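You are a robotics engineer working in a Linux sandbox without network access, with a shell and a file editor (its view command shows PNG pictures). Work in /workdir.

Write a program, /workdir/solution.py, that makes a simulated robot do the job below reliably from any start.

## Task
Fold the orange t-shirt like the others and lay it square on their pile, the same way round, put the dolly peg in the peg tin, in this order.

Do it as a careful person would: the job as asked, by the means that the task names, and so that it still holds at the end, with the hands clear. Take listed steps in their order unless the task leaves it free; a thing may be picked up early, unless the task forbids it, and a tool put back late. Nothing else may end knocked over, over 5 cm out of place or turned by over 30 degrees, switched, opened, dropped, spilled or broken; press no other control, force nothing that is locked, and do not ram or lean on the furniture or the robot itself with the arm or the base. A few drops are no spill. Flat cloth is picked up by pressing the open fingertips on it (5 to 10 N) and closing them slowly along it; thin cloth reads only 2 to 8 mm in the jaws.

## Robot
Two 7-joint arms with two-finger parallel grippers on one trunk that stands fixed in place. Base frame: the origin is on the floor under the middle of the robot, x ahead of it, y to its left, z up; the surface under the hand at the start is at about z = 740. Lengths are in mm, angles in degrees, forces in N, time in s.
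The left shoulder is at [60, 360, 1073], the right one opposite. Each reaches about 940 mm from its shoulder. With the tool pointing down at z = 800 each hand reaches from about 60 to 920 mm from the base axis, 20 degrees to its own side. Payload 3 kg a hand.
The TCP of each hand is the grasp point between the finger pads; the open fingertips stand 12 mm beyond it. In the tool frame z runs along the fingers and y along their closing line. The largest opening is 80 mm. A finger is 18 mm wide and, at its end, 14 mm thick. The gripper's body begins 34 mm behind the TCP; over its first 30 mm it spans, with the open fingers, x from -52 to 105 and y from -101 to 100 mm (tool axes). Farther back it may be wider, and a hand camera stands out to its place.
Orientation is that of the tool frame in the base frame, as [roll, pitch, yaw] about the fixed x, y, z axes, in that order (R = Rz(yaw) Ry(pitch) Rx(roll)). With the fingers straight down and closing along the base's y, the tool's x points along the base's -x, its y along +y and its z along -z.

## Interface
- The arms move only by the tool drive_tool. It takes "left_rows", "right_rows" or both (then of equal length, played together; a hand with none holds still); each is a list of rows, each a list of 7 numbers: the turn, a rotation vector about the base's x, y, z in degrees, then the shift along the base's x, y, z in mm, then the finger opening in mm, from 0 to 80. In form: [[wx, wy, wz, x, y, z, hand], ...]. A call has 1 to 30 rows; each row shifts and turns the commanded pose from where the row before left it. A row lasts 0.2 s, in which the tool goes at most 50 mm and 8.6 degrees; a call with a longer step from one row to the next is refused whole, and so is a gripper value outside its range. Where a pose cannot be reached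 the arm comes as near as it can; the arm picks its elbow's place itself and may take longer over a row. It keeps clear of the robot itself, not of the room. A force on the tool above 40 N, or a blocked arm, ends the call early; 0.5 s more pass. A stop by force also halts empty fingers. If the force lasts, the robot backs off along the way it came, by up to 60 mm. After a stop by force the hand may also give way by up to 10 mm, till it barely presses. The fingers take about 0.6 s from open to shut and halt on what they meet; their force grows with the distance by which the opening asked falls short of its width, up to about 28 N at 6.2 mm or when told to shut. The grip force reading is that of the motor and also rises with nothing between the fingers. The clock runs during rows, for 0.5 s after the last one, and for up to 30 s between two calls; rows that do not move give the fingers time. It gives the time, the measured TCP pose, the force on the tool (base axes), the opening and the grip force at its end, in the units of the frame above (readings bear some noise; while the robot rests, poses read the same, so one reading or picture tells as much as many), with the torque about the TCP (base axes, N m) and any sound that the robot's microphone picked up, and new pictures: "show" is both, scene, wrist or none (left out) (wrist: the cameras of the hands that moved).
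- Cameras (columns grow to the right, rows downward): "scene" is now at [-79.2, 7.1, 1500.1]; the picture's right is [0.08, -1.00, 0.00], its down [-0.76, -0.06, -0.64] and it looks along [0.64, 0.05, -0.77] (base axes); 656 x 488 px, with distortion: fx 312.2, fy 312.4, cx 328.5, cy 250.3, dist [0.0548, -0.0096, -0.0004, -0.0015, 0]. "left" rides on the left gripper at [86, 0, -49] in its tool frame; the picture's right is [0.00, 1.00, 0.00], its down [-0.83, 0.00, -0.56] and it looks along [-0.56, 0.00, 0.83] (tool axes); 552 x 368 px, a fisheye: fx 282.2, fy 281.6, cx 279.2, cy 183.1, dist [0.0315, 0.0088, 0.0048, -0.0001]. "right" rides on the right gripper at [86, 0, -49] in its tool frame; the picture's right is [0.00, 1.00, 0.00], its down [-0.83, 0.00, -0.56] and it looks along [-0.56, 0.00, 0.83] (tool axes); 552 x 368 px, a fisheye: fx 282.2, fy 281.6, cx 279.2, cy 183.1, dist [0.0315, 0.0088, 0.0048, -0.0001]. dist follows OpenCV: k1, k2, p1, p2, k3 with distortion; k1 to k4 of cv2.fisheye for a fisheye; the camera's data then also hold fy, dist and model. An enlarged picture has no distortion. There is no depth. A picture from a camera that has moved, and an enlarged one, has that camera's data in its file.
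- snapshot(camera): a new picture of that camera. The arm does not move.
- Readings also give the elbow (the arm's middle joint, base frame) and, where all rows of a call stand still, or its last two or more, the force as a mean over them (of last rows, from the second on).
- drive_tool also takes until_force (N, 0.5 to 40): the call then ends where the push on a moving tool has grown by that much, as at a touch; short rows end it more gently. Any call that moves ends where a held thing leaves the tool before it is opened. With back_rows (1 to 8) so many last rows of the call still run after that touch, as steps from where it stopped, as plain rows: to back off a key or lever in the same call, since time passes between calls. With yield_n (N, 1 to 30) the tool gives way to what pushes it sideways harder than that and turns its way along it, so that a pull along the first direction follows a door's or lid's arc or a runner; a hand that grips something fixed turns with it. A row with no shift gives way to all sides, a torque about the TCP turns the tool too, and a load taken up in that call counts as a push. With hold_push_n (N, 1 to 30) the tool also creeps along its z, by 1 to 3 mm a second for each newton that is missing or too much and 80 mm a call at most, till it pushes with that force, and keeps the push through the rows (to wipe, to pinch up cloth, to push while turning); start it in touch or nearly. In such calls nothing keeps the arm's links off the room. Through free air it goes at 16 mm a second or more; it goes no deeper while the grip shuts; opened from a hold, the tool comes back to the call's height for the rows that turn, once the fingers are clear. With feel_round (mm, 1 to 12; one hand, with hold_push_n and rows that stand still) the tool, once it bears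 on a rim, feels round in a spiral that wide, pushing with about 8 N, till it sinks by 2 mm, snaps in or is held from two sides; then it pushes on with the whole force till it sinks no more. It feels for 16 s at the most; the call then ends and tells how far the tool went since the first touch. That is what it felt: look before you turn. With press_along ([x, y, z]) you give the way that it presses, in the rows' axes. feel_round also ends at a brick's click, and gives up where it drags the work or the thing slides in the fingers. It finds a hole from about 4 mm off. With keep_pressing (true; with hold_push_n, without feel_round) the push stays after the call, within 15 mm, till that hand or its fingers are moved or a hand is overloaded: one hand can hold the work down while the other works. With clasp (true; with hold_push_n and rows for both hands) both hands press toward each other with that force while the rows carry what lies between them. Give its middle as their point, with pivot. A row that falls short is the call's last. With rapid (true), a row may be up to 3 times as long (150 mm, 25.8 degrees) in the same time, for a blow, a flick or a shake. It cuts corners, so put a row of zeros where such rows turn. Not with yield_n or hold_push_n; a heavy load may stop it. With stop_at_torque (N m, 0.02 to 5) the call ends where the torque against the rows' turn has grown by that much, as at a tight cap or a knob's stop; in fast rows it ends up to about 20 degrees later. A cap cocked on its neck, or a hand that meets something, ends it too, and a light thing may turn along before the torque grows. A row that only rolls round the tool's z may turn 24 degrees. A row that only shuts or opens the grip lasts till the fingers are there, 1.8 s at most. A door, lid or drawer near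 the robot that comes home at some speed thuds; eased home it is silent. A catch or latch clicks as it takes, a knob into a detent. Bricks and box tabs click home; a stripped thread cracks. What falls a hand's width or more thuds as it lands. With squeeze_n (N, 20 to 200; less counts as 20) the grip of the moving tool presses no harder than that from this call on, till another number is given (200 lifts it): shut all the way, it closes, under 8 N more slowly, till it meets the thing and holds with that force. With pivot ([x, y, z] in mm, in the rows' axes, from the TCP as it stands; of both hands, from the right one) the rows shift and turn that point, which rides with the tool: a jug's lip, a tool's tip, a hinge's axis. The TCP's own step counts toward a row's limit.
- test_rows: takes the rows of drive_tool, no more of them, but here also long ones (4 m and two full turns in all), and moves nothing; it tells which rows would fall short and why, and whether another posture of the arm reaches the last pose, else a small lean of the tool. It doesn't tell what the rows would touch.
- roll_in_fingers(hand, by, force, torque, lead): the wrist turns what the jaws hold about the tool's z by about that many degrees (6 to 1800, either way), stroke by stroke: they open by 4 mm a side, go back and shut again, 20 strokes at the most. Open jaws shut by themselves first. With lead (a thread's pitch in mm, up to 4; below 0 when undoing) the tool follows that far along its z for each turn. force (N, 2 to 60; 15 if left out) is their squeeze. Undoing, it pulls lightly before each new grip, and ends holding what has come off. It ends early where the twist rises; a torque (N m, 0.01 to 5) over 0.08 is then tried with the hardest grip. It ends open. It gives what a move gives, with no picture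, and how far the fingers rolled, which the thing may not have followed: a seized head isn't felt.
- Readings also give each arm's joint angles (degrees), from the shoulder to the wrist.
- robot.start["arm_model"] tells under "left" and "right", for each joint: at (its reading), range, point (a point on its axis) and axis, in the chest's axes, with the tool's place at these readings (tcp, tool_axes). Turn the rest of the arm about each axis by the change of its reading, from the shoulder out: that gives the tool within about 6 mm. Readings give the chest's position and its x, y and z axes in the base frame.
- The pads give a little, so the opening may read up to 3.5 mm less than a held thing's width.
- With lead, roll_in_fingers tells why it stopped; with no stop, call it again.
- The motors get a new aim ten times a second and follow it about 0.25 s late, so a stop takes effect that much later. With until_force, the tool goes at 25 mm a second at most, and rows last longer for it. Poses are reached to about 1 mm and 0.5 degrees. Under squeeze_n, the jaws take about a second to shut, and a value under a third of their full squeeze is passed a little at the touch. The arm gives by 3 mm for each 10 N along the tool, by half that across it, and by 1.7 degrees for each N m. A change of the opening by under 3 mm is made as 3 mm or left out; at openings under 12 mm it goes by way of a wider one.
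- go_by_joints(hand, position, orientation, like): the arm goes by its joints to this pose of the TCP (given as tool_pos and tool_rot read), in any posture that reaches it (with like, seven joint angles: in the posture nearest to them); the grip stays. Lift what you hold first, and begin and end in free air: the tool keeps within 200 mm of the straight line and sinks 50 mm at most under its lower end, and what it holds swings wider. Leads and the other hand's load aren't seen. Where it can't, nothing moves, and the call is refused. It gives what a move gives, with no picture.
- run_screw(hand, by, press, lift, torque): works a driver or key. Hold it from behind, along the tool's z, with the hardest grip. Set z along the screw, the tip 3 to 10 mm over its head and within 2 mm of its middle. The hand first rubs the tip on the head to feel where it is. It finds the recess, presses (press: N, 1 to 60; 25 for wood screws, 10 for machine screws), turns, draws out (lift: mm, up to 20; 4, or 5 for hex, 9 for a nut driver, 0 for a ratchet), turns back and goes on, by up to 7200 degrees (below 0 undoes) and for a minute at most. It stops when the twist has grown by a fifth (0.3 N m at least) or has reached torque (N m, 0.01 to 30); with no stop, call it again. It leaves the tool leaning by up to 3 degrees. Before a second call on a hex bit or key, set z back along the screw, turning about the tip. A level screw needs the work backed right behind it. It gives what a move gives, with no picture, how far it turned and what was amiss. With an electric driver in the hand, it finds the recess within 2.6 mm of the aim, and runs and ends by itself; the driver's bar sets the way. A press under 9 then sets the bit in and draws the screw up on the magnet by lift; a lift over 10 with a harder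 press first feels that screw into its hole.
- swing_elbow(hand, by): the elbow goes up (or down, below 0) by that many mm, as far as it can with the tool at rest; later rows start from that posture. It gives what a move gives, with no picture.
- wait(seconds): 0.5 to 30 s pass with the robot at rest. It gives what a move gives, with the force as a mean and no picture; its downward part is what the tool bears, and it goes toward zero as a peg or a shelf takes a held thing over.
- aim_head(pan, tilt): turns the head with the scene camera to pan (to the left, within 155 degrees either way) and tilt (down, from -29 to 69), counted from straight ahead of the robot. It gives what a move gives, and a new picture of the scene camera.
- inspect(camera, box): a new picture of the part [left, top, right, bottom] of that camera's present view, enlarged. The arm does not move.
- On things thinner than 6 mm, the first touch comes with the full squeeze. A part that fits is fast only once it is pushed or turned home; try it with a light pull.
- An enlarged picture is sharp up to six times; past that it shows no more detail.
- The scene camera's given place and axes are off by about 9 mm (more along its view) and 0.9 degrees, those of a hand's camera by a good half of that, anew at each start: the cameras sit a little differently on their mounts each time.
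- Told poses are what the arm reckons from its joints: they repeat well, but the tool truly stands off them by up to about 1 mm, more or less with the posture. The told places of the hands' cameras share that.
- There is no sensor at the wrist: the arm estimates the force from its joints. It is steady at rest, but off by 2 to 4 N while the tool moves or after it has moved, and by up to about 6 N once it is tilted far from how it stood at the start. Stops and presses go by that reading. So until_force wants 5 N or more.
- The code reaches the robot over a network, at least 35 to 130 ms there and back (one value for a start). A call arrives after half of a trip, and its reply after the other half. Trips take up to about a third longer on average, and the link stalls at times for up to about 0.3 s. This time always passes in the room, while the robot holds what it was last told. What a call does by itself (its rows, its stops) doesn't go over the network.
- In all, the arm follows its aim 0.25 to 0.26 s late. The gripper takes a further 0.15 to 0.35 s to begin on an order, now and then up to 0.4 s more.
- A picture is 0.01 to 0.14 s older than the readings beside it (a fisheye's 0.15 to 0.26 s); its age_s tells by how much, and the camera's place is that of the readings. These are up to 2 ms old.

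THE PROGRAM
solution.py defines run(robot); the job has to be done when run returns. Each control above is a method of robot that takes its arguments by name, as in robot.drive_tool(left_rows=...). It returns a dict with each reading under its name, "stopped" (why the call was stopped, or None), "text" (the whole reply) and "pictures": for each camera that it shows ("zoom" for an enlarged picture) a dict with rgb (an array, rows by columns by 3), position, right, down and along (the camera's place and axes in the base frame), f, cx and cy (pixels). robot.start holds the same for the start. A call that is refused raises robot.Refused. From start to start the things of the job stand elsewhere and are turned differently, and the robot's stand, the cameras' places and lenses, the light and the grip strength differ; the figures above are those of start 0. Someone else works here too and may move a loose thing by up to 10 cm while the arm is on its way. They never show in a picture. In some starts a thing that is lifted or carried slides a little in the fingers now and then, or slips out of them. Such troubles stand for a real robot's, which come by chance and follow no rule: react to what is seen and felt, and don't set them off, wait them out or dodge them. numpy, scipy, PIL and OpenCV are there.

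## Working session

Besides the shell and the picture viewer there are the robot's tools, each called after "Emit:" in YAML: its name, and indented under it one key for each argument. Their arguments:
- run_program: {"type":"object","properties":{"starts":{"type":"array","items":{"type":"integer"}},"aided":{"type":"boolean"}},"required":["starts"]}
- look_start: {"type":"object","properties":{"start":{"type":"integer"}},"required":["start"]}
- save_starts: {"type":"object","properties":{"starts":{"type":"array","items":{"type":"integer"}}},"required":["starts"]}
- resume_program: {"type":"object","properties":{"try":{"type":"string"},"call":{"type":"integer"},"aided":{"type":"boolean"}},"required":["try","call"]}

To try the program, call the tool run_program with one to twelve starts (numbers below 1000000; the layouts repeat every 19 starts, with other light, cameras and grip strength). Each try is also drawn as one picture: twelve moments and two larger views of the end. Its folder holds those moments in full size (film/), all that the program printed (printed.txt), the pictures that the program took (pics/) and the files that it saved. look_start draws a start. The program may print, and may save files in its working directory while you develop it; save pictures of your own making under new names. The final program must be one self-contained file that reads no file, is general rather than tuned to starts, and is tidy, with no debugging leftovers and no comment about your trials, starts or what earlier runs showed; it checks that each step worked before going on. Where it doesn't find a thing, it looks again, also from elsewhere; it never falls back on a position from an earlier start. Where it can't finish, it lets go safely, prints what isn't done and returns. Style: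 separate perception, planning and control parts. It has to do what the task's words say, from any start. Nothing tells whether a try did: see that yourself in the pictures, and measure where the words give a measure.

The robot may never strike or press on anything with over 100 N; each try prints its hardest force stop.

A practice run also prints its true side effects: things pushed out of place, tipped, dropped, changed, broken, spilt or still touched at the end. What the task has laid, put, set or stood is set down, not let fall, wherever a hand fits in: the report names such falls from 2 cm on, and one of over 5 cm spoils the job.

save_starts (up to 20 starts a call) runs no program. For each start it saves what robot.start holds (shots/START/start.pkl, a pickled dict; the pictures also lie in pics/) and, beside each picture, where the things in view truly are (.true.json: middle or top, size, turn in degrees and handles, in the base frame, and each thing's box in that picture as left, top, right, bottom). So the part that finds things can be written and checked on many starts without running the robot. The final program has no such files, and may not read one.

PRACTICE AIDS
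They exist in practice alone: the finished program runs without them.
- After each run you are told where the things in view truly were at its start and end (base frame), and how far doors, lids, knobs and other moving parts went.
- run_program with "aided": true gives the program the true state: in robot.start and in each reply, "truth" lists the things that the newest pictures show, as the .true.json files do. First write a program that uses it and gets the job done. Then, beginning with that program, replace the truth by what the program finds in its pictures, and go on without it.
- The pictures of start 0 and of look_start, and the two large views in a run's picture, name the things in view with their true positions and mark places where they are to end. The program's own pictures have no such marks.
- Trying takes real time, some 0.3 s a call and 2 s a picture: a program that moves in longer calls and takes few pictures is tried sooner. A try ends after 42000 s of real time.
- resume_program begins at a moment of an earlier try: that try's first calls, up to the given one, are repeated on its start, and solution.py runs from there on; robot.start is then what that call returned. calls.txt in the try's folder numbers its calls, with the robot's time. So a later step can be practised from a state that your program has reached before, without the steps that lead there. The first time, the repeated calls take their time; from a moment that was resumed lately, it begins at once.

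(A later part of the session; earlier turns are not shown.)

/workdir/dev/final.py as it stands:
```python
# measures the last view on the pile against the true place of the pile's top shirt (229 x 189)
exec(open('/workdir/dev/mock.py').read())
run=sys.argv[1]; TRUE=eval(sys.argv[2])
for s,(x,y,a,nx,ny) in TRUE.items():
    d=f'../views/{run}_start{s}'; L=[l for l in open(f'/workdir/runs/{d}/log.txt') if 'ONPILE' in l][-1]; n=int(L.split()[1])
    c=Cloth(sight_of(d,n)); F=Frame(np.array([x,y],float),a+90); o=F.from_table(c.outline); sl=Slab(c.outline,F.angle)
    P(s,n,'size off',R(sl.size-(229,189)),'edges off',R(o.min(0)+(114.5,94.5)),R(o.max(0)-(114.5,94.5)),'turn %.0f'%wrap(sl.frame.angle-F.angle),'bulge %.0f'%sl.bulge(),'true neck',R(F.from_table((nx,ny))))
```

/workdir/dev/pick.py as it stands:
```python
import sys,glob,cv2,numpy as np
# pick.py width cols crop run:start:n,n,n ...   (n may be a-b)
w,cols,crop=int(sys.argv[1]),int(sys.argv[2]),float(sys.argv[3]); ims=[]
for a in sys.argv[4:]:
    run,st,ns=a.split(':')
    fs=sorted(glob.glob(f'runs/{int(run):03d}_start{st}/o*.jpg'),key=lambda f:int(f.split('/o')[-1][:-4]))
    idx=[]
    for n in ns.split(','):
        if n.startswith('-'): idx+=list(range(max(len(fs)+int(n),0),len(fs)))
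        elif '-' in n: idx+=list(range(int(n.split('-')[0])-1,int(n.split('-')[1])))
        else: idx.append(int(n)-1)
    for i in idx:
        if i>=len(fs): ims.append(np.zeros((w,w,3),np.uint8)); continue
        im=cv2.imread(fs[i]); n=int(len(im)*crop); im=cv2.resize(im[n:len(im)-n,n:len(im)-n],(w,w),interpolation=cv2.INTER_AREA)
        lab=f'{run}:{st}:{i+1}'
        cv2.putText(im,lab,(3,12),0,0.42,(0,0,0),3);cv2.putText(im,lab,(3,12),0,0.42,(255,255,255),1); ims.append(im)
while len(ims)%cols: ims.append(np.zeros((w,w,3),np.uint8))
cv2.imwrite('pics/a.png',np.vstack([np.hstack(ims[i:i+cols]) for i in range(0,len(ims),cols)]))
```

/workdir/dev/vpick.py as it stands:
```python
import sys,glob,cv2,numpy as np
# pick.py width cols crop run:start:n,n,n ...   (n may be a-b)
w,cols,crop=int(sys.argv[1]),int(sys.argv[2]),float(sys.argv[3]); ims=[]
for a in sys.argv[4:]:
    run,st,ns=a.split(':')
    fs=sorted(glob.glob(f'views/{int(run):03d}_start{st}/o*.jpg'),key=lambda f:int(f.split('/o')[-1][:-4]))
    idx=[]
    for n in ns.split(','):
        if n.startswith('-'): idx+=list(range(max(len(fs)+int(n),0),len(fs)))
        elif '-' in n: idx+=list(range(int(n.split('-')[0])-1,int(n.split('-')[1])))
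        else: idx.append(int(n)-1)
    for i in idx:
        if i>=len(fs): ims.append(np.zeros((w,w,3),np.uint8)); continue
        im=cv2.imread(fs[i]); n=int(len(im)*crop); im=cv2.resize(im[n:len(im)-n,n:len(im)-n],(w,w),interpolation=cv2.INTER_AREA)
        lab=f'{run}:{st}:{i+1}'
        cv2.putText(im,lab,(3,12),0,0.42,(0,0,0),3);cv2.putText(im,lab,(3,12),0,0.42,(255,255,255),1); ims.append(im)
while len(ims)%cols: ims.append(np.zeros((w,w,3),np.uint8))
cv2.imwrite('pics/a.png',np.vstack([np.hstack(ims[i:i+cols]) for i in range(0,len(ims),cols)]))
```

```bash
cd /workdir && (python dev/tidy.py 064 0 & python dev/tidy.py 064 1; wait); for s in 335 336 337 338 339 340 341 342 343 344; do echo == $s; grep -h "FOLD\|ONPILE\|PILE" views/064_start$s/log.txt; done; python dev/final.py 064 "{335:(405,-365,-89,499,-366),336:(400,-450,-89,503,-452),337:(443,-421,-87,542,-404),338:(439,-624,-89,540,-612),339:(389,-677,-86,478,-635),340:(393,-282,-86,501,-276),341:(503,-450,-90,596,-443),342:(442,-391,-88,539,-384),343:(399,-508,-92,506,-499),344:(544,-406,-93,639,-418)}"; python dev/vpick.py 360 5 0.16 $(for s in 335 336 337 338 339 340 341 342 343 344; do echo 64:$s:$(grep ONPILE views/064_start$s/log.txt | tail -1 | cut -d' ' -f2); done)
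```

```text
== 335
LOOK 1 call 20 t 38.2 H 440 PILE [402, -364] 2.3 [216, 179]
LOOK 11 call 138 t 302.8 H 440 FOLD [228, 185] full 0.902 bulge 4 neckline [55, 4] creased 0.007 off [218, 371] -3.9 edge 382
LOOK 13 call 149 t 322.9 H 440 FOLD [229, 185] full 0.891 bulge 3 neckline [67, 12] creased 0.000 off [5, 281] -0.5 edge 285
LOOK 14 call 161 t 345.1 H 440 ONPILE [217, 192] full 0.896 bulge 4 neckline [54, -8] creased 0.000 off [-1, 5] 4.3 edge 19
LOOK 15 call 169 t 357.0 H 440 ONPILE [227, 200] full 0.851 bulge 12 neckline [55, -12] creased 0.000 off [-6, 3] 5.7 edge 24
LOOK 37 call 451 t 1008.8 H 440 FOLD [229, 199] full 0.849 bulge 8 neckline [51, 8] creased 0.018 off [227, 361] -7.9 edge 386
LOOK 39 call 462 t 1029.1 H 440 FOLD [230, 197] full 0.854 bulge 7 neckline [56, 8] creased 0.019 off [2, 280] 0.5 edge 290
LOOK 49 call 585 t 1315.3 H 440 FOLD [228, 176] full 0.899 bulge 5 neckline [61, 0] creased 0.010 off [234, 375] -8.6 edge 395
LOOK 51 call 596 t 1335.5 H 440 FOLD [227, 174] full 0.898 bulge 5 neckline [64, 2] creased 0.004 off [4, 282] 0.1 edge 285
LOOK 52 call 608 t 1357.6 H 440 ONPILE [226, 180] full 0.847 bulge 11 neckline [62, -6] creased 0.001 off [0, -2] 1.0 edge 6
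LOOK 53 call 616 t 1369.6 H 440 ONPILE [224, 176] full 0.891 bulge 7 neckline [61, -8] creased 0.000 off [-6, -2] -2.1 edge 13
== 336
LOOK 1 call 20 t 37.0 H 440 PILE [398, -450] 2.1 [216, 178]
LOOK 11 call 145 t 320.8 H 440 FOLD [231, 165] full 0.915 bulge 3 neckline [61, 12] creased 0.000 off [245, 393] 5.1 edge 410
LOOK 13 call 156 t 340.8 H 440 FOLD [229, 164] full 0.922 bulge 3 neckline [62, 10] creased 0.006 off [3, 280] -0.5 edge 288
LOOK 14 call 168 t 363.4 H 440 ONPILE [225, 168] full 0.916 bulge 5 neckline [63, 6] creased 0.000 off [-4, -7] 7.3 edge 27
LOOK 15 call 176 t 375.4 H 440 ONPILE [227, 168] full 0.915 bulge 4 neckline [63, 6] creased 0.000 off [-5, -7] 6.4 edge 25
LOOK 34 call 414 t 948.4 H 440 FOLD [225, 200] full 0.846 bulge 9 neckline [62, 10] creased 0.096 off [257, 385] 9.7 edge 413
LOOK 36 call 425 t 968.9 H 440 FOLD [227, 199] full 0.843 bulge 9 neckline [60, 8] creased 0.062 off [3, 277] 0.2 edge 288
LOOK 49 call 573 t 1311.6 H 440 FOLD [211, 178] full 0.885 bulge 9 neckline [50, -14] creased 0.001 off [233, 399] 7.6 edge 413
LOOK 51 call 584 t 1331.7 H 440 FOLD [211, 179] full 0.877 bulge 9 neckline [37, -12] creased 0.019 off [2, 282] -1.8 edge 286
LOOK 52 call 596 t 1359.8 H 440 ONPILE [220, 190] full 0.862 bulge 7 neckline [51, -20] creased 0.000 off [2, -2] 8.1 edge 23
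LOOK 53 call 604 t 1372.8 H 440 ONPILE [222, 188] full 0.860 bulge 8 neckline [48, -24] creased 0.000 off [0, 0] 6.1 edge 16
LOOK 54 call 612 t 1385.6 H 440 ONPILE [218, 188] full 0.861 bulge 6 neckline [50, -22] creased 0.000 off [2, 2] 1.9 edge 11
== 337
LOOK 1 call 19 t 35.4 H 440 PILE [439, -421] 3.3 [216, 178]
LOOK 11 call 138 t 293.1 H 440 FOLD [221, 189] full 0.871 bulge 7 neckline [58, 16] creased 0.000 off [212, 409] -5.9 edge 425
LOOK 13 call 149 t 312.7 H 440 FOLD [223, 187] full 0.870 bulge 6 neckline [57, 16] creased 0.000 off [2, 281] 0.7 edge 287
LOOK 14 call 161 t 333.8 H 440 ONPILE [233, 188] full 0.812 bulge 13 neckline [54, 20] creased 0.000 off [1, -4] -2.8 edge 15
LOOK 15 call 169 t 345.9 H 440 ONPILE [231, 186] full 0.848 bulge 7 neckline [53, 16] creased 0.000 off [-2, -3] -3.3 edge 15
== 338
LOOK 1 call 19 t 36.8 H 440 PILE [436, -623] 2.1 [217, 179]
LOOK 11 call 133 t 286.4 H 440 FOLD [208, 191] full 0.886 bulge 7 neckline [55, 12] creased 0.016 off [220, 442] 11.7 edge 467
LOOK 13 call 144 t 307.2 H 440 FOLD [224, 190] full 0.869 bulge 6 neckline [47, 10] creased 0.033 off [14, 283] -1.1 edge 291
LOOK 14 call 151 t 317.9 H 440 FOLD [221, 189] full 0.871 bulge 6 neckline [23, 10] creased 0.029 off [7, 281] -1.4 edge 289
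LOOK 15 call 163 t 339.3 H 440 ONPILE [223, 197] full 0.827 bulge 19 neckline [19, 18] creased 0.073 off [3, -6] -1.4 edge 19
LOOK 16 call 171 t 353.0 H 440 ONPILE [223, 187] full 0.884 bulge 5 neckline [24, 4] creased 0.067 off [0, -2] -1.2 edge 8
== 339
LOOK 1 call 19 t 35.9 H 440 PILE [385, -661] 1.8 [217, 180]
LOOK 11 call 131 t 270.1 H 440 FOLD [230, 183] full 0.887 bulge 7 neckline [58, -4] creased 0.000 off [242, 443] 24.1 edge 497
LOOK 13 call 142 t 290.2 H 440 FOLD [228, 181] full 0.897 bulge 4 neckline [57, -2] creased 0.000 off [5, 279] 0.4 edge 281
LOOK 14 call 154 t 311.0 H 440 ONPILE [220, 189] full 0.875 bulge 8 neckline [59, -6] creased 0.017 off [2, -2] -5.4 edge 17
LOOK 15 call 162 t 323.1 H 440 ONPILE [227, 190] full 0.860 bulge 9 neckline [55, -6] creased 0.011 off [-5, -6] -8.6 edge 28
LOOK 28 call 318 t 674.3 H 440 FOLD [217, 205] full 0.840 bulge 13 neckline [58, 14] creased 0.014 off [259, 441] 26.9 edge 492
LOOK 44 call 503 t 1105.0 H 440 FOLD [232, 197] full 0.859 bulge 7 neckline [61, 12] creased 0.003 off [233, 476] 29.0 edge 536
LOOK 46 call 514 t 1125.6 H 440 FOLD [229, 196] full 0.866 bulge 6 neckline [61, 8] creased 0.023 off [6, 280] -0.1 edge 288
LOOK 47 call 526 t 1147.6 H 440 ONPILE [212, 263] full 0.682 bulge 37 neckline [21, -60] creased 0.006 off [-1, 40] 36.8 edge 118
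LOOK 48 call 534 t 1159.9 H 440 ONPILE [214, 280] full 0.666 bulge 23 neckline [16, -60] creased 0.011 off [-9, 40] 22.9 edge 121
LOOK 49 call 542 t 1173.2 H 440 ONPILE [213, 282] full 0.660 bulge 25 neckline [17, -60] creased 0.012 off [-9, 41] 22.7 edge 123
LOOK 50 call 550 t 1185.0 H 440 ONPILE [222, 275] full 0.641 bulge 26 neckline [16, -60] creased 0.013 off [-23, 41] 16.6 edge 115
LOOK 68 call 769 t 1691.1 H 440 FOLD [221, 192] full 0.874 bulge 8 neckline [58, 18] creased 0.011 off [258, 414] 13.7 edge 443
LOOK 70 call 780 t 1710.3 H 440 FOLD [221, 190] full 0.876 bulge 8 neckline [61, 18] creased 0.025 off [1, 278] 0.1 edge 283
LOOK 71 call 792 t 1730.4 H 440 ONPILE [223, 198] full 0.855 bulge 5 neckline [60, 10] creased 0.002 off [-1, 2] 8.2 edge 26
LOOK 72 call 800 t 1742.4 H 440 ONPILE [223, 196] full 0.870 bulge 4 neckline [61, 12] creased 0.004 off [-4, 0] 6.3 edge 20
== 340
LOOK 1 call 20 t 37.5 H 440 PILE [391, -283] 5.1 [216, 177]
LOOK 11 call 140 t 307.9 H 440 FOLD [231, 185] full 0.888 bulge 7 neckline [59, -2] creased 0.002 off [225, 369] 4.3 edge 382
LOOK 13 call 151 t 328.1 H 440 FOLD [230, 184] full 0.894 bulge 7 neckline [60, 0] creased 0.000 off [4, 279] -1.9 edge 286
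LOOK 14 call 163 t 349.1 H 440 ONPILE [228, 191] full 0.866 bulge 12 neckline [59, -2] creased 0.005 off [1, 0] 2.3 edge 11
LOOK 15 call 171 t 360.6 H 440 ONPILE [231, 183] full 0.897 bulge 5 neckline [60, -8] creased 0.012 off [-3, 3] 0.9 edge 12
== 341
LOOK 1 call 19 t 36.7 H 440 PILE [501, -450] 1.2 [217, 179]
LOOK 11 call 137 t 304.0 H 440 FOLD [231, 171] full 0.893 bulge 5 neckline [56, 12] creased 0.000 off [194, 407] 4.2 edge 419
LOOK 13 call 148 t 323.8 H 440 FOLD [229, 171] full 0.902 bulge 4 neckline [56, 10] creased 0.000 off [2, 283] 0.5 edge 288
LOOK 14 call 160 t 345.5 H 440 ONPILE [220, 177] full 0.908 bulge 3 neckline [53, 4] creased 0.000 off [1, -4] 6.0 edge 17
LOOK 15 call 168 t 358.6 H 440 ONPILE [222, 175] full 0.913 bulge 4 neckline [50, 4] creased 0.019 off [-6, -5] 1.8 edge 11
== 342
LOOK 1 call 19 t 36.9 H 440 PILE [441, -390] 2.5 [215, 178]
LOOK 11 call 140 t 305.3 H 440 FOLD [228, 178] full 0.886 bulge 7 neckline [59, 6] creased 0.015 off [205, 369] 3.7 edge 376
LOOK 13 call 151 t 324.9 H 440 FOLD [226, 180] full 0.871 bulge 9 neckline [60, 4] creased 0.016 off [0, 280] 0.5 edge 282
LOOK 14 call 163 t 347.0 H 440 ONPILE [227, 183] full 0.858 bulge 6 neckline [57, 6] creased 0.001 off [-2, -6] 2.0 edge 12
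LOOK 15 call 171 t 359.2 H 440 ONPILE [232, 184] full 0.856 bulge 7 neckline [61, 4] creased 0.000 off [-5, -5] 2.4 edge 17
== 343
LOOK 1 call 19 t 35.2 H 440 PILE [396, -506] 358.1 [216, 179]
LOOK 11 call 137 t 279.7 H 440 FOLD [231, 204] full 0.844 bulge 13 neckline [65, -6] creased 0.000 off [218, 443] 26.1 edge 496
LOOK 22 call 266 t 554.8 H 440 FOLD [213, 193] full 0.843 bulge 9 neckline [62, -16] creased 0.000 off [186, 424] 25.1 edge 471
LOOK 24 call 277 t 573.3 H 440 FOLD [217, 189] full 0.861 bulge 8 neckline [57, -12] creased 0.000 off [7, 279] 0.4 edge 285
LOOK 25 call 287 t 590.8 H 440 FOLD [216, 184] full 0.887 bulge 6 neckline [57, -8] creased 0.000 off [8, 294] -2.7 edge 302
LOOK 26 call 295 t 602.7 H 440 FOLD [217, 184] full 0.889 bulge 6 neckline [55, -8] creased 0.000 off [0, 280] -0.5 edge 283
LOOK 27 call 307 t 624.1 H 440 ONPILE [206, 277] full 0.659 bulge 34 neckline [42, -58] creased 0.104 off [-7, 46] 10.2 edge 111
LOOK 28 call 315 t 636.0 H 440 ONPILE [197, 282] full 0.693 bulge 32 neckline [52, 54] creased 0.086 off [-13, 42] 18.9 edge 118
LOOK 29 call 323 t 648.2 H 440 ONPILE [195, 284] full 0.694 bulge 34 neckline [58, 12] creased 0.053 off [-15, 43] 18.9 edge 120
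LOOK 30 call 331 t 660.1 H 440 ONPILE [219, 283] full 0.626 bulge 36 neckline [57, -10] creased 0.058 off [-27, 38] 19.6 edge 119
LOOK 47 call 521 t 1077.0 H 440 FOLD [220, 197] full 0.888 bulge 6 neckline [59, 2] creased 0.002 off [204, 408] 20.7 edge 449
LOOK 49 call 532 t 1097.7 H 440 FOLD [222, 195] full 0.876 bulge 10 neckline [58, -4] creased 0.011 off [4, 279] 0.3 edge 288
LOOK 50 call 544 t 1118.8 H 440 ONPILE [227, 197] full 0.873 bulge 5 neckline [52, 6] creased 0.000 off [6, -1] 1.7 edge 15
LOOK 51 call 552 t 1130.4 H 440 ONPILE [231, 198] full 0.864 bulge 6 neckline [54, 4] creased 0.000 off [6, -1] 1.9 edge 16
== 344
LOOK 1 call 19 t 35.0 H 440 PILE [541, -406] 358.2 [218, 179]
LOOK 11 call 139 t 310.9 H 440 FOLD [213, 183] full 0.936 bulge 2 neckline [52, 8] creased 0.011 off [165, 419] 4.3 edge 429
LOOK 13 call 150 t 330.9 H 440 FOLD [216, 184] full 0.937 bulge 2 neckline [53, 12] creased 0.007 off [5, 282] 1.8 edge 288
LOOK 14 call 160 t 349.4 H 440 FOLD [220, 185] full 0.909 bulge 5 neckline [53, 16] creased 0.003 off [10, 287] 0.3 edge 291
LOOK 15 call 168 t 361.6 H 440 FOLD [219, 186] full 0.909 bulge 6 neckline [52, 16] creased 0.015 off [-3, 283] 0.7 edge 288
LOOK 28 call 340 t 747.1 H 440 FOLD [202, 193] full 0.879 bulge 12 neckline [52, 14] creased 0.035 off [167, 398] -6.5 edge 416
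LOOK 30 call 351 t 766.6 H 440 FOLD [210, 191] full 0.860 bulge 5 neckline [50, 24] creased 0.011 off [3, 283] -1.6 edge 292
LOOK 46 call 537 t 1203.5 H 440 FOLD [231, 180] full 0.883 bulge 10 neckline [56, -12] creased 0.012 off [158, 413] 14.8 edge 446
LOOK 48 call 548 t 1222.9 H 440 FOLD [232, 180] full 0.881 bulge 10 neckline [59, -14] creased 0.032 off [4, 283] -0.2 edge 284
LOOK 49 call 560 t 1243.7 H 440 ONPILE [223, 189] full 0.886 bulge 5 neckline [58, -10] creased 0.002 off [4, -1] 2.1 edge 10
LOOK 50 call 568 t 1256.4 H 440 ONPILE [232, 188] full 0.870 bulge 7 neckline [61, -14] creased 0.002 off [-3, -1] 0.3 edge 10
335 53 size off [-5, -13] edges off [-7, 6] [-11, -7] turn -1 bulge 7 true neck [94, -3]
336 54 size off [-11, -1] edges off [2, 4] [-6, 5] turn 3 bulge 6 true neck [103, -4]
337 15 size off [2, -3] edges off [-2, 3] [-6, -2] turn -3 bulge 7 true neck [100, 12]
338 16 size off [-6, -2] edges off [1, 1] [-6, -2] turn -0 bulge 5 true neck [101, 10]
339 72 size off [-6, 7] edges off [-1, 10] [-13, 22] turn 4 bulge 4 true neck [92, 36]
340 15 size off [2, -6] edges off [-6, 1] [-6, 0] turn 2 bulge 5 true neck [108, -2]
341 15 size off [-7, -14] edges off [-5, 3] [-10, -9] turn 3 bulge 4 true neck [93, 7]
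342 15 size off [3, -5] edges off [-6, -3] [-3, -9] turn 3 bulge 7 true neck [97, 4]
343 51 size off [2, 9] edges off [3, -5] [2, 2] turn 2 bulge 6 true neck [107, 13]
344 50 size off [3, -1] edges off [-6, -1] [-6, -2] turn 1 bulge 7 true neck [95, -7]
```

View /workdir/pics/a.png

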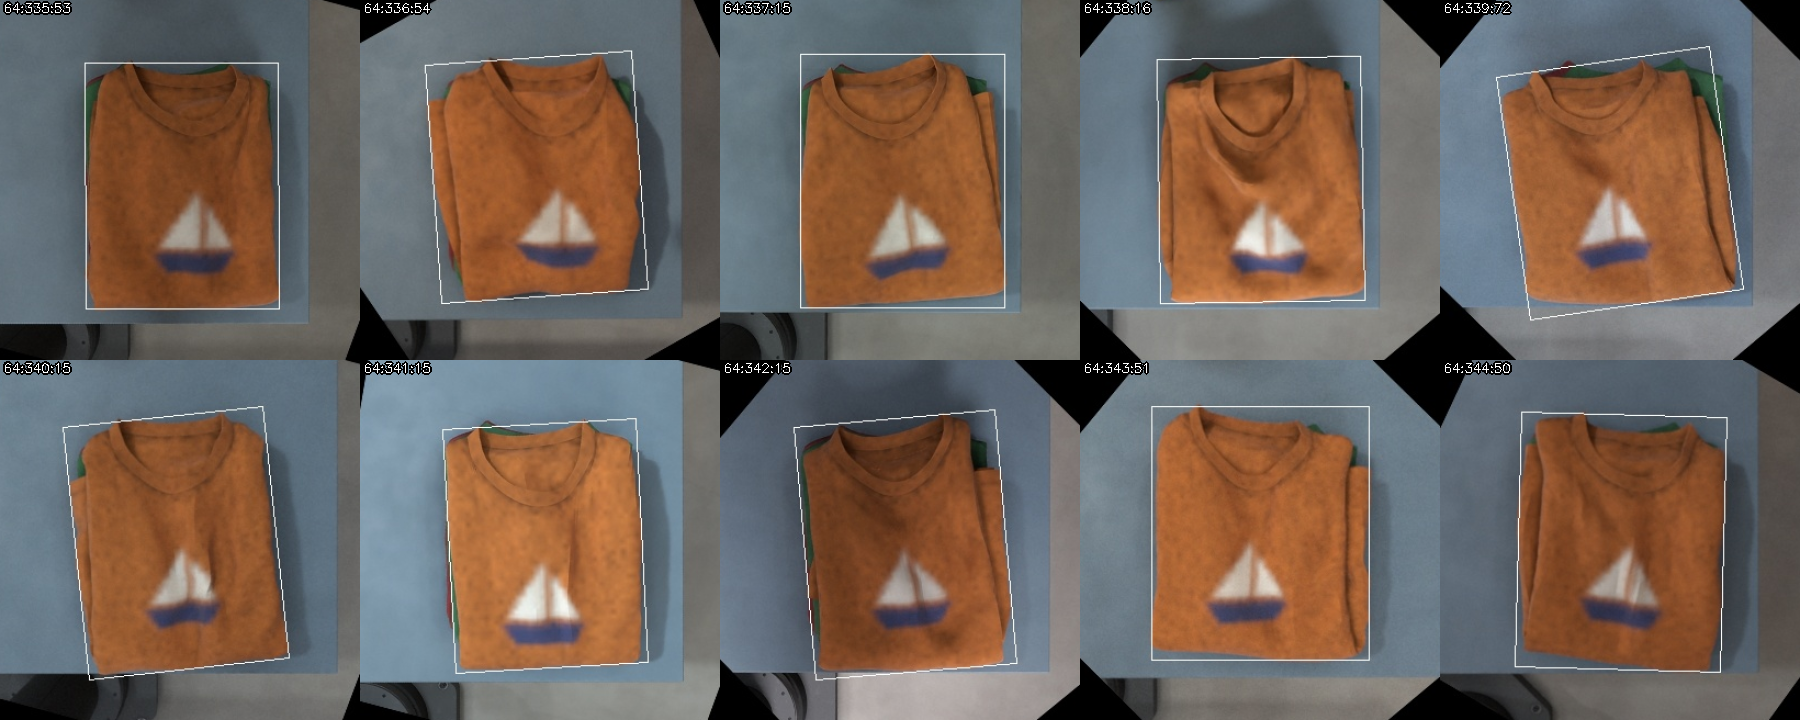

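```bash
cd /workdir && ls runs/064_start344; head -5 runs/064_start344/calls.txt | cut -c1-300; for s in 335 336 337 338 339 340 341 342 343 344; do echo == $s; grep -in "stop\|short\|block\|refus\|left the tool\|thud" runs/064_start$s/calls.txt | cut -c1-220 | head -8; done; grep LOOK views/064_start344/log.txt | sed -n 15,30p | cut -c1-60; grep LOOK views/064_start343/log.txt | tail -12 | cut -c1-60
```

```text
calls.txt
film
film.png
pics
printed.txt
solution.py
1 1.9 s go_by_joints
2 3.5 s go_by_joints
3 4.9 s drive_tool
4 6.7 s go_by_joints
5 8.4 s go_by_joints
== 335
== 336
== 337
== 338
== 339
== 340
== 341
== 342
== 343
== 344
LOOK 15 call 168 t 361.6 H 440 FOLD [219, 186] full 0.909 bu
LOOK 16 call 171 t 364.4 H 520 
LOOK 17 call 185 t 398.5 H 420 
LOOK 18 call 193 t 413.0 H 520 
LOOK 19 call 203 t 439.6 H 420 
LOOK 20 call 217 t 473.4 H 520 
LOOK 21 call 226 t 497.2 H 420 
LOOK 22 call 240 t 530.2 H 520 
LOOK 23 call 255 t 568.9 H 520 
LOOK 24 call 268 t 598.8 H 520 
LOOK 25 call 279 t 617.3 H 520 
LOOK 26 call 290 t 636.0 H 520 
LOOK 27 call 303 t 665.7 H 520 
LOOK 28 call 340 t 747.1 H 440 FOLD [202, 193] full 0.879 bu
LOOK 29 call 343 t 751.4 H 440 pile
LOOK 30 call 351 t 766.6 H 440 FOLD [210, 191] full 0.860 bu
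LOOK 49 call 532 t 1097.7 H 440 FOLD [222, 195] full 0.876 b
LOOK 50 call 544 t 1118.8 H 440 ONPILE [227, 197] full 0.873
LOOK 51 call 552 t 1130.4 H 440 ONPILE [231, 198] full 0.864
LOOK 52 call 555 t 1133.9 H 380 
LOOK 53 call 559 t 1142.6 H 380 
LOOK 54 call 571 t 1168.9 H 380 
LOOK 55 call 574 t 1173.5 H 380 
LOOK 56 call 583 t 1187.3 H 380 
LOOK 57 call 586 t 1191.5 H 380 
LOOK 58 call 592 t 1204.1 H 150 
LOOK 59 call 598 t 1212.6 H 380 
LOOK 60 call 600 t 1213.8 H 380 
```

View /workdir/runs/064_start344/film.png

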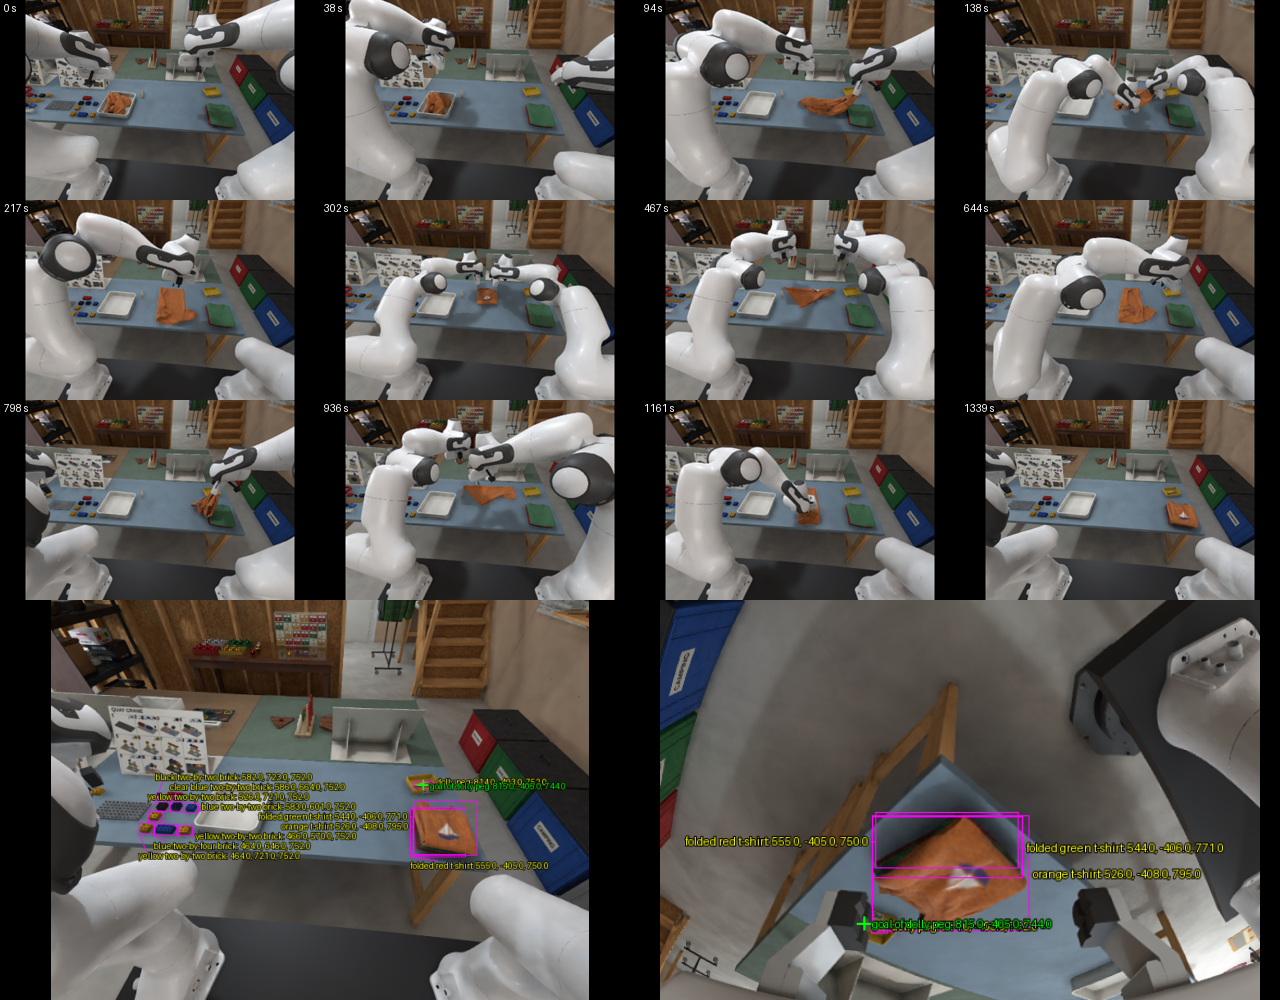

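View /workdir/runs/064_start339/film.png

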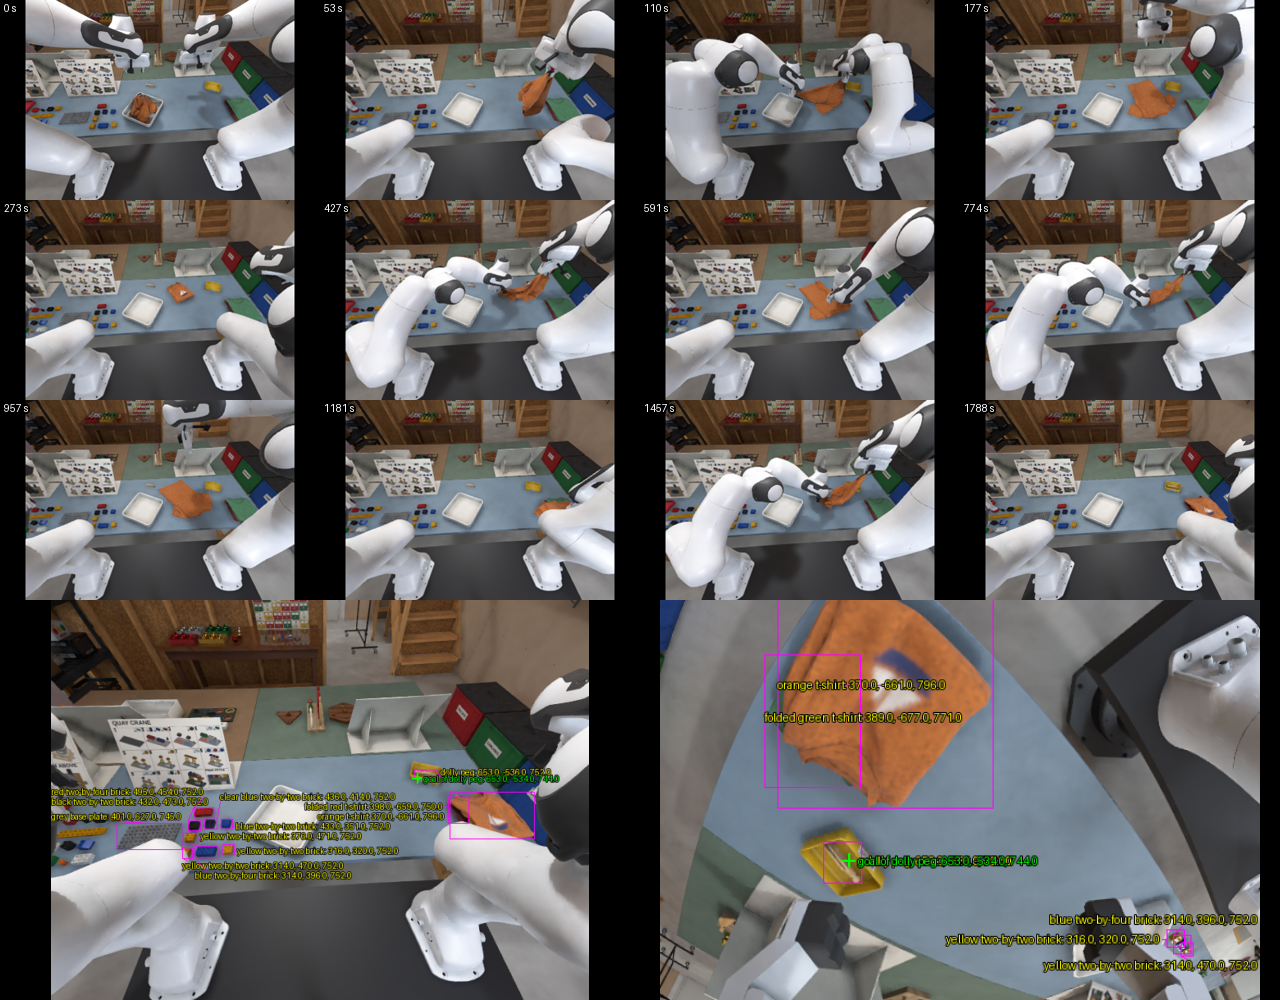

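```bash
cd /workdir && echo first halving; sed -n 116,139p runs/064_start344/calls.txt | awk '{printf "%s:%s(+%.1f) ", $1,$4,$2-p; p=$2}'; echo; echo second; sed -n 303,340p runs/064_start344/calls.txt | awk '{printf "%s:%s(+%.1f) ", $1,$4,$2-p; p=$2}'; echo; cat runs/054_start329/printed.txt; grep -n "def possible_pinches" -B22 -A30 src/c1_plan.py; python dev/vpick.py 500 3 0.05 64:344:27 64:343:53,55
```

```text
first halving
116:drive_tool(+262.5) 117:drive_tool(+1.1) 118:drive_tool(+1.2) 119:drive_tool(+2.3) 120:go_by_joints(+3.5) 121:go_by_joints(+3.5) 122:drive_tool(+1.0) 123:inspect(+0.0) 124:go_by_joints(+3.6) 125:go_by_joints(+3.9) 126:drive_tool(+1.8) 127:go_by_joints(+1.6) 128:go_by_joints(+1.8) 129:drive_tool(+1.5) 130:drive_tool(+2.3) 131:drive_tool(+2.7) 132:drive_tool(+4.1) 133:drive_tool(+1.3) 134:drive_tool(+1.9) 135:drive_tool(+2.4) 136:go_by_joints(+3.6) 137:go_by_joints(+2.1) 138:drive_tool(+1.2) 139:inspect(+0.0) 
second
303:inspect(+665.7) 304:go_by_joints(+3.4) 305:go_by_joints(+3.3) 306:drive_tool(+2.3) 307:go_by_joints(+1.8) 308:go_by_joints(+2.4) 309:drive_tool(+1.5) 310:drive_tool(+2.4) 311:drive_tool(+2.7) 312:drive_tool(+1.8) 313:drive_tool(+1.1) 314:drive_tool(+2.3) 315:drive_tool(+2.1) 316:drive_tool(+1.8) 317:drive_tool(+1.2) 318:drive_tool(+1.5) 319:go_by_joints(+2.1) 320:go_by_joints(+2.5) 321:go_by_joints(+3.4) 322:go_by_joints(+4.1) 323:drive_tool(+2.6) 324:go_by_joints(+1.7) 325:go_by_joints(+2.4) 326:drive_tool(+1.0) 327:drive_tool(+2.3) 328:drive_tool(+2.8) 329:drive_tool(+1.7) 330:drive_tool(+1.1) 331:drive_tool(+2.4) 332:drive_tool(+2.7) 333:drive_tool(+3.9) 334:drive_tool(+0.9) 335:drive_tool(+2.4) 336:drive_tool(+2.4) 337:go_by_joints(+4.2) 338:go_by_joints(+2.2) 339:drive_tool(+0.9) 340:inspect(+0.1) 
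Setback: stopped in row 1 (left hand): the arm was blocked (forearm on the other arm); the commanded pose is now the measured one
Setback: stopped in row 8 (right hand): the force on the tool passed its limit at 62 N (the readings are from after the stop); the commanded pose is now the measured one
Setback: the shirt's shoulders could not be pinched
Setback: the shirt is not folded neatly: its size is wrong
Setback: the shirt is not folded neatly: its size is wrong
Setback: the shirt is not folded neatly: its size is wrong
Setback: stopped in row 6 (left hand): the arm was blocked (arm near the other arm); the commanded pose is now the measured one
Setback: stopped in row 6 (left hand): the arm was blocked (arm near the other arm); the commanded pose is now the measured one
Setback: the shirt's shoulders could not be pinched
Setback: the shirt is not folded neatly: its size is wrong
Setback: the dolly peg is not in sight
Setback: the dolly peg is not in sight
Setback: the dolly peg is not in sight
Setback: the dolly peg is not in sight
Setback: the dolly peg is not in sight
Setback: the dolly peg is not in sight
Setback: the dolly peg is not in sight
Setback: the dolly peg is not in sight
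Setback: the dolly peg is not in sight
Setback: the dolly peg is not in sight
179-    pixels = PICTURE_SIZE / 2 + FOCAL_LENGTH * rays[:, :2] / across * np.arctan2(across, rays[:, 2:])
180-    pixels = np.clip(pixels, 0, PICTURE_SIZE - 1)
181-    return [int(value) for value in (*pixels.min(0), *pixels.max(0))]
182-
183-
184-def make_pinch(hand, spot, closing, flip, lean, width=PINCH_WIDTH, tilt=1.5):
185-    """A pinch of an edge: the inner finger stays on the cloth at the spot, the outer one scoops the edge up to it.
186-
187-    The tilt lowers the outer finger, but not onto the table, where it would jam as it slides.
188-    """
189-    slide = (width / 2 - 4) * unit(closing)
190-    pose = make_pose(spot - width / 2 * unit(closing), TABLE + 12, within_wrist(hand, spot, closing + flip),
191-                     lean * unit(closing + 90) - tilt * unit(closing))
192-    return Pinch(pose, slide, width, 0.0)
193-
194-
195-def plan_upright_pinch(hand, spot, closing, **style):
196-    """A pinch where nothing is in the hand's way."""
197-    flip = min((-90, 90), key=lambda flip: abs(wrap(closing + flip - yaw_middle(hand, spot))))
198-    return make_pinch(hand, spot, closing, flip, 0, **style)
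199-
200-
201:def possible_pinches(hand, edge, depth, table, yaw_wanted, swivel, **style):
202-    """The pinches of an edge that are within reach and clear of other things, the handiest first."""
203-    spot = edge.point + depth * unit(edge.inward)
204-    options = []
205-    for turn, flip, lean in itertools.product(range(-swivel, swivel + 1, 15), (-90, 90), range(-30, 31, 3)):
206-        pinch = make_pinch(hand, spot, edge.inward + turn, flip, lean, **style)
207-        twist = 0.05 * abs(pinch.pose[3] - yaw_wanted) + 0.1 * abs(pinch.pose[3] - yaw_middle(hand, spot))
208-        options.append(pinch._replace(cost=abs(turn) + 1.5 * abs(lean) + twist))
209-    for pinch in sorted(options, key=lambda pinch: pinch.cost):
210-        ends = pinch.pose, pinch.pose + np.r_[pinch.slide, np.zeros(4)]
211-        if all(in_reach(hand, pose) and is_clear(pose, pinch.width, table, headroom=9.0) for pose in ends):
212-            yield pinch
213-
214-
215-def plan_pinch(hand, edge, depth, table, yaw_wanted, swivel):
216-    return next(possible_pinches(hand, edge, depth, table, yaw_wanted, swivel), None)
217-
218-
219-def plan_two_pinches(edges, table, swivel, room=ARM_ROOM, width=PINCH_WIDTH, **style):
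220-    """Ever deeper pinches of two edges by the left and the right hand, with the cameras turned outward."""
221-    outward = {hand: wrap(heading(edges[0].point - edges[1].point) - 90) - 90 * side for hand, side in SIDE.items()}
222-    plans = []
223-    for depth in (width - 14, width - 6, width + 2):
224-        lefts, rights = (
225-            [pinch for pinch in possible_pinches(hand, edge, depth, table, outward[hand], swivel, width=width, **style)
226-             if abs(pinch.pose[3] - outward[hand]) < 90] for hand, edge in zip(HANDS, edges))
227-        balls = [arm_balls('right', right.pose) for right in rights]
228-        options = []
229-        for left in lefts:
230-            own = arm_balls('left', left.pose)
231-            options += [(left.cost + right.cost + 2 * max(room - gap, 0), left, right)
```

View /workdir/pics/a.png

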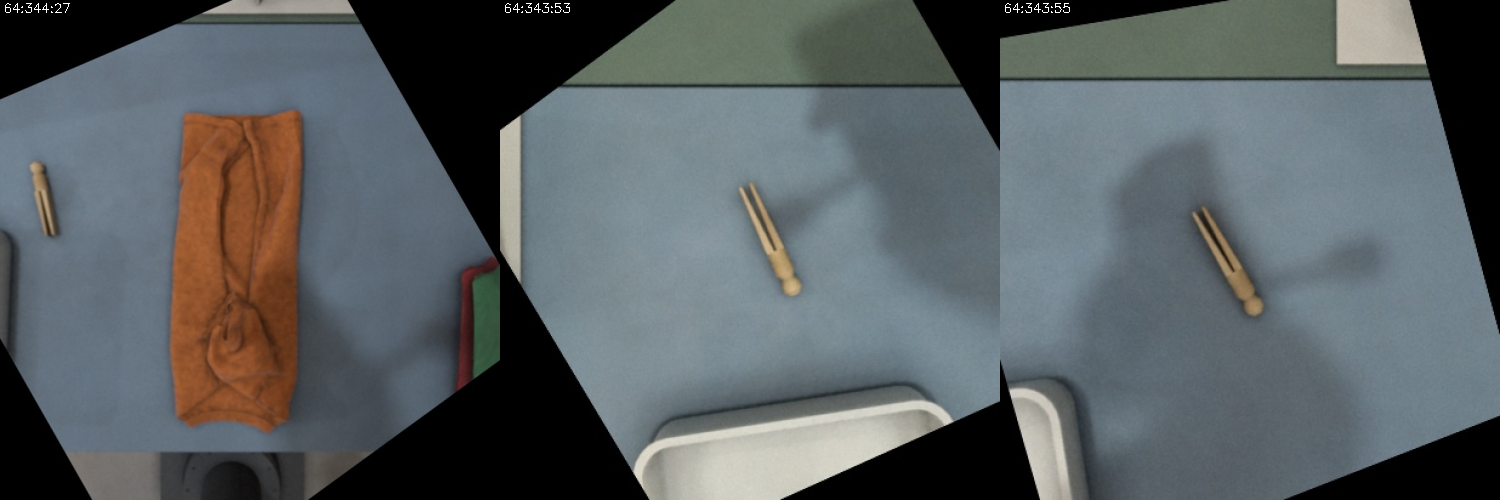

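```bash
cd /workdir && cmp solution.py runs/064_start344/solution.py && cmp solution.py runs/063_start348/solution.py && echo same && python -m py_compile solution.py && sed -n 1,45p solution.py && grep -n "^import\|^from\|print(\|^# [A-Z]" solution.py; grep -n -i "truth\|open(\|pickle\|imwrite\|imread\|debug\|trial\|TODO\|start [0-9]" solution.py
```

```text
same
"""Fold the orange t-shirt, lay it on the pile of folded shirts, then put the dolly peg in its tin.

Lengths are in mm and angles in degrees, in the base frame. A hand's pose is the vector
[x, y, z, yaw, lean_x, lean_y]: the fingers point down, turned by yaw, and the top of the
hand leans toward (lean_x, lean_y) by that vector's length.
"""
import itertools
from collections import namedtuple
from contextlib import contextmanager, suppress

import cv2
import numpy as np
from scipy import ndimage, optimize, stats
from scipy.spatial.transform import Rotation

TABLE = 740.0
PILE_TOP, TIN_FLOOR, TIN_RIM = TABLE + 42.0, TABLE + 4.0, TABLE + 30.0
PEG_LENGTH, PEG_WIDTH, PEG_OPENING = 100.0, 16.0, 32.0
HANDS = ('left', 'right')
SIDE = {'left': 1.0, 'right': -1.0}
OTHER = {'left': 'right', 'right': 'left'}
DOWN = np.diag([-1.0, 1.0, -1.0])
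OPEN = 80.0
# After so many seconds the shirt is not begun anew.
PATIENCE = 5400.0
# The hands' cameras: place and axes in the tool frame, and their pictures in pixels.
CAMERA = np.array([86.0, 0.0, -49.0])
CAMERA_AXES = np.array([[0.0, 1.0, 0.0], [-0.83, 0.0, -0.56], [-0.56, 0.0, 0.83]])
PICTURE_SIZE, FOCAL_LENGTH, OVEREXPOSED = np.array([552, 368]), 282.0, 240.0


class Setback(Exception):
    """A step did not work; the job lets go, looks again and goes on from what it sees."""


def unit(angle):
    return np.array([np.cos(np.radians(angle)), np.sin(np.radians(angle))])


def heading(vector):
    return np.degrees(np.arctan2(vector[1], vector[0]))


def wrap(angle, period=360.0):
    return (angle + period / 2) % period - period / 2
7:import itertools
8:from collections import namedtuple
9:from contextlib import contextmanager, suppress
11:import cv2
12:import numpy as np
13:from scipy import ndimage, optimize, stats
14:from scipy.spatial.transform import Rotation
24:# After so many seconds the shirt is not begun anew.
26:# The hands' cameras: place and axes in the tool frame, and their pictures in pixels.
89:# Perception
359:# The cut of the t-shirt: x runs from the hem to the collar. TRUNK leaves out the sleeves' loose ends.
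363:# The outline of the collar: x runs from between its tips toward the hem.
681:# Planning
691:# In the tool frame: the underside of the gripper's body and of its camera, and the wrist above them.
1001:# How far within the pile's width the creases lie: they spread later, and the upper half is to cover the hem.
1191:# Control
1393:            print(f'Setback: {setback}')
1823:        print(f'Not done: neither the shirt nor the peg, because {setback}')
1830:            print(f'Not done: {setback}')
178:    def misses(trial):
179:        views = [View(picture, pose, trial) for picture, pose in shots]
```

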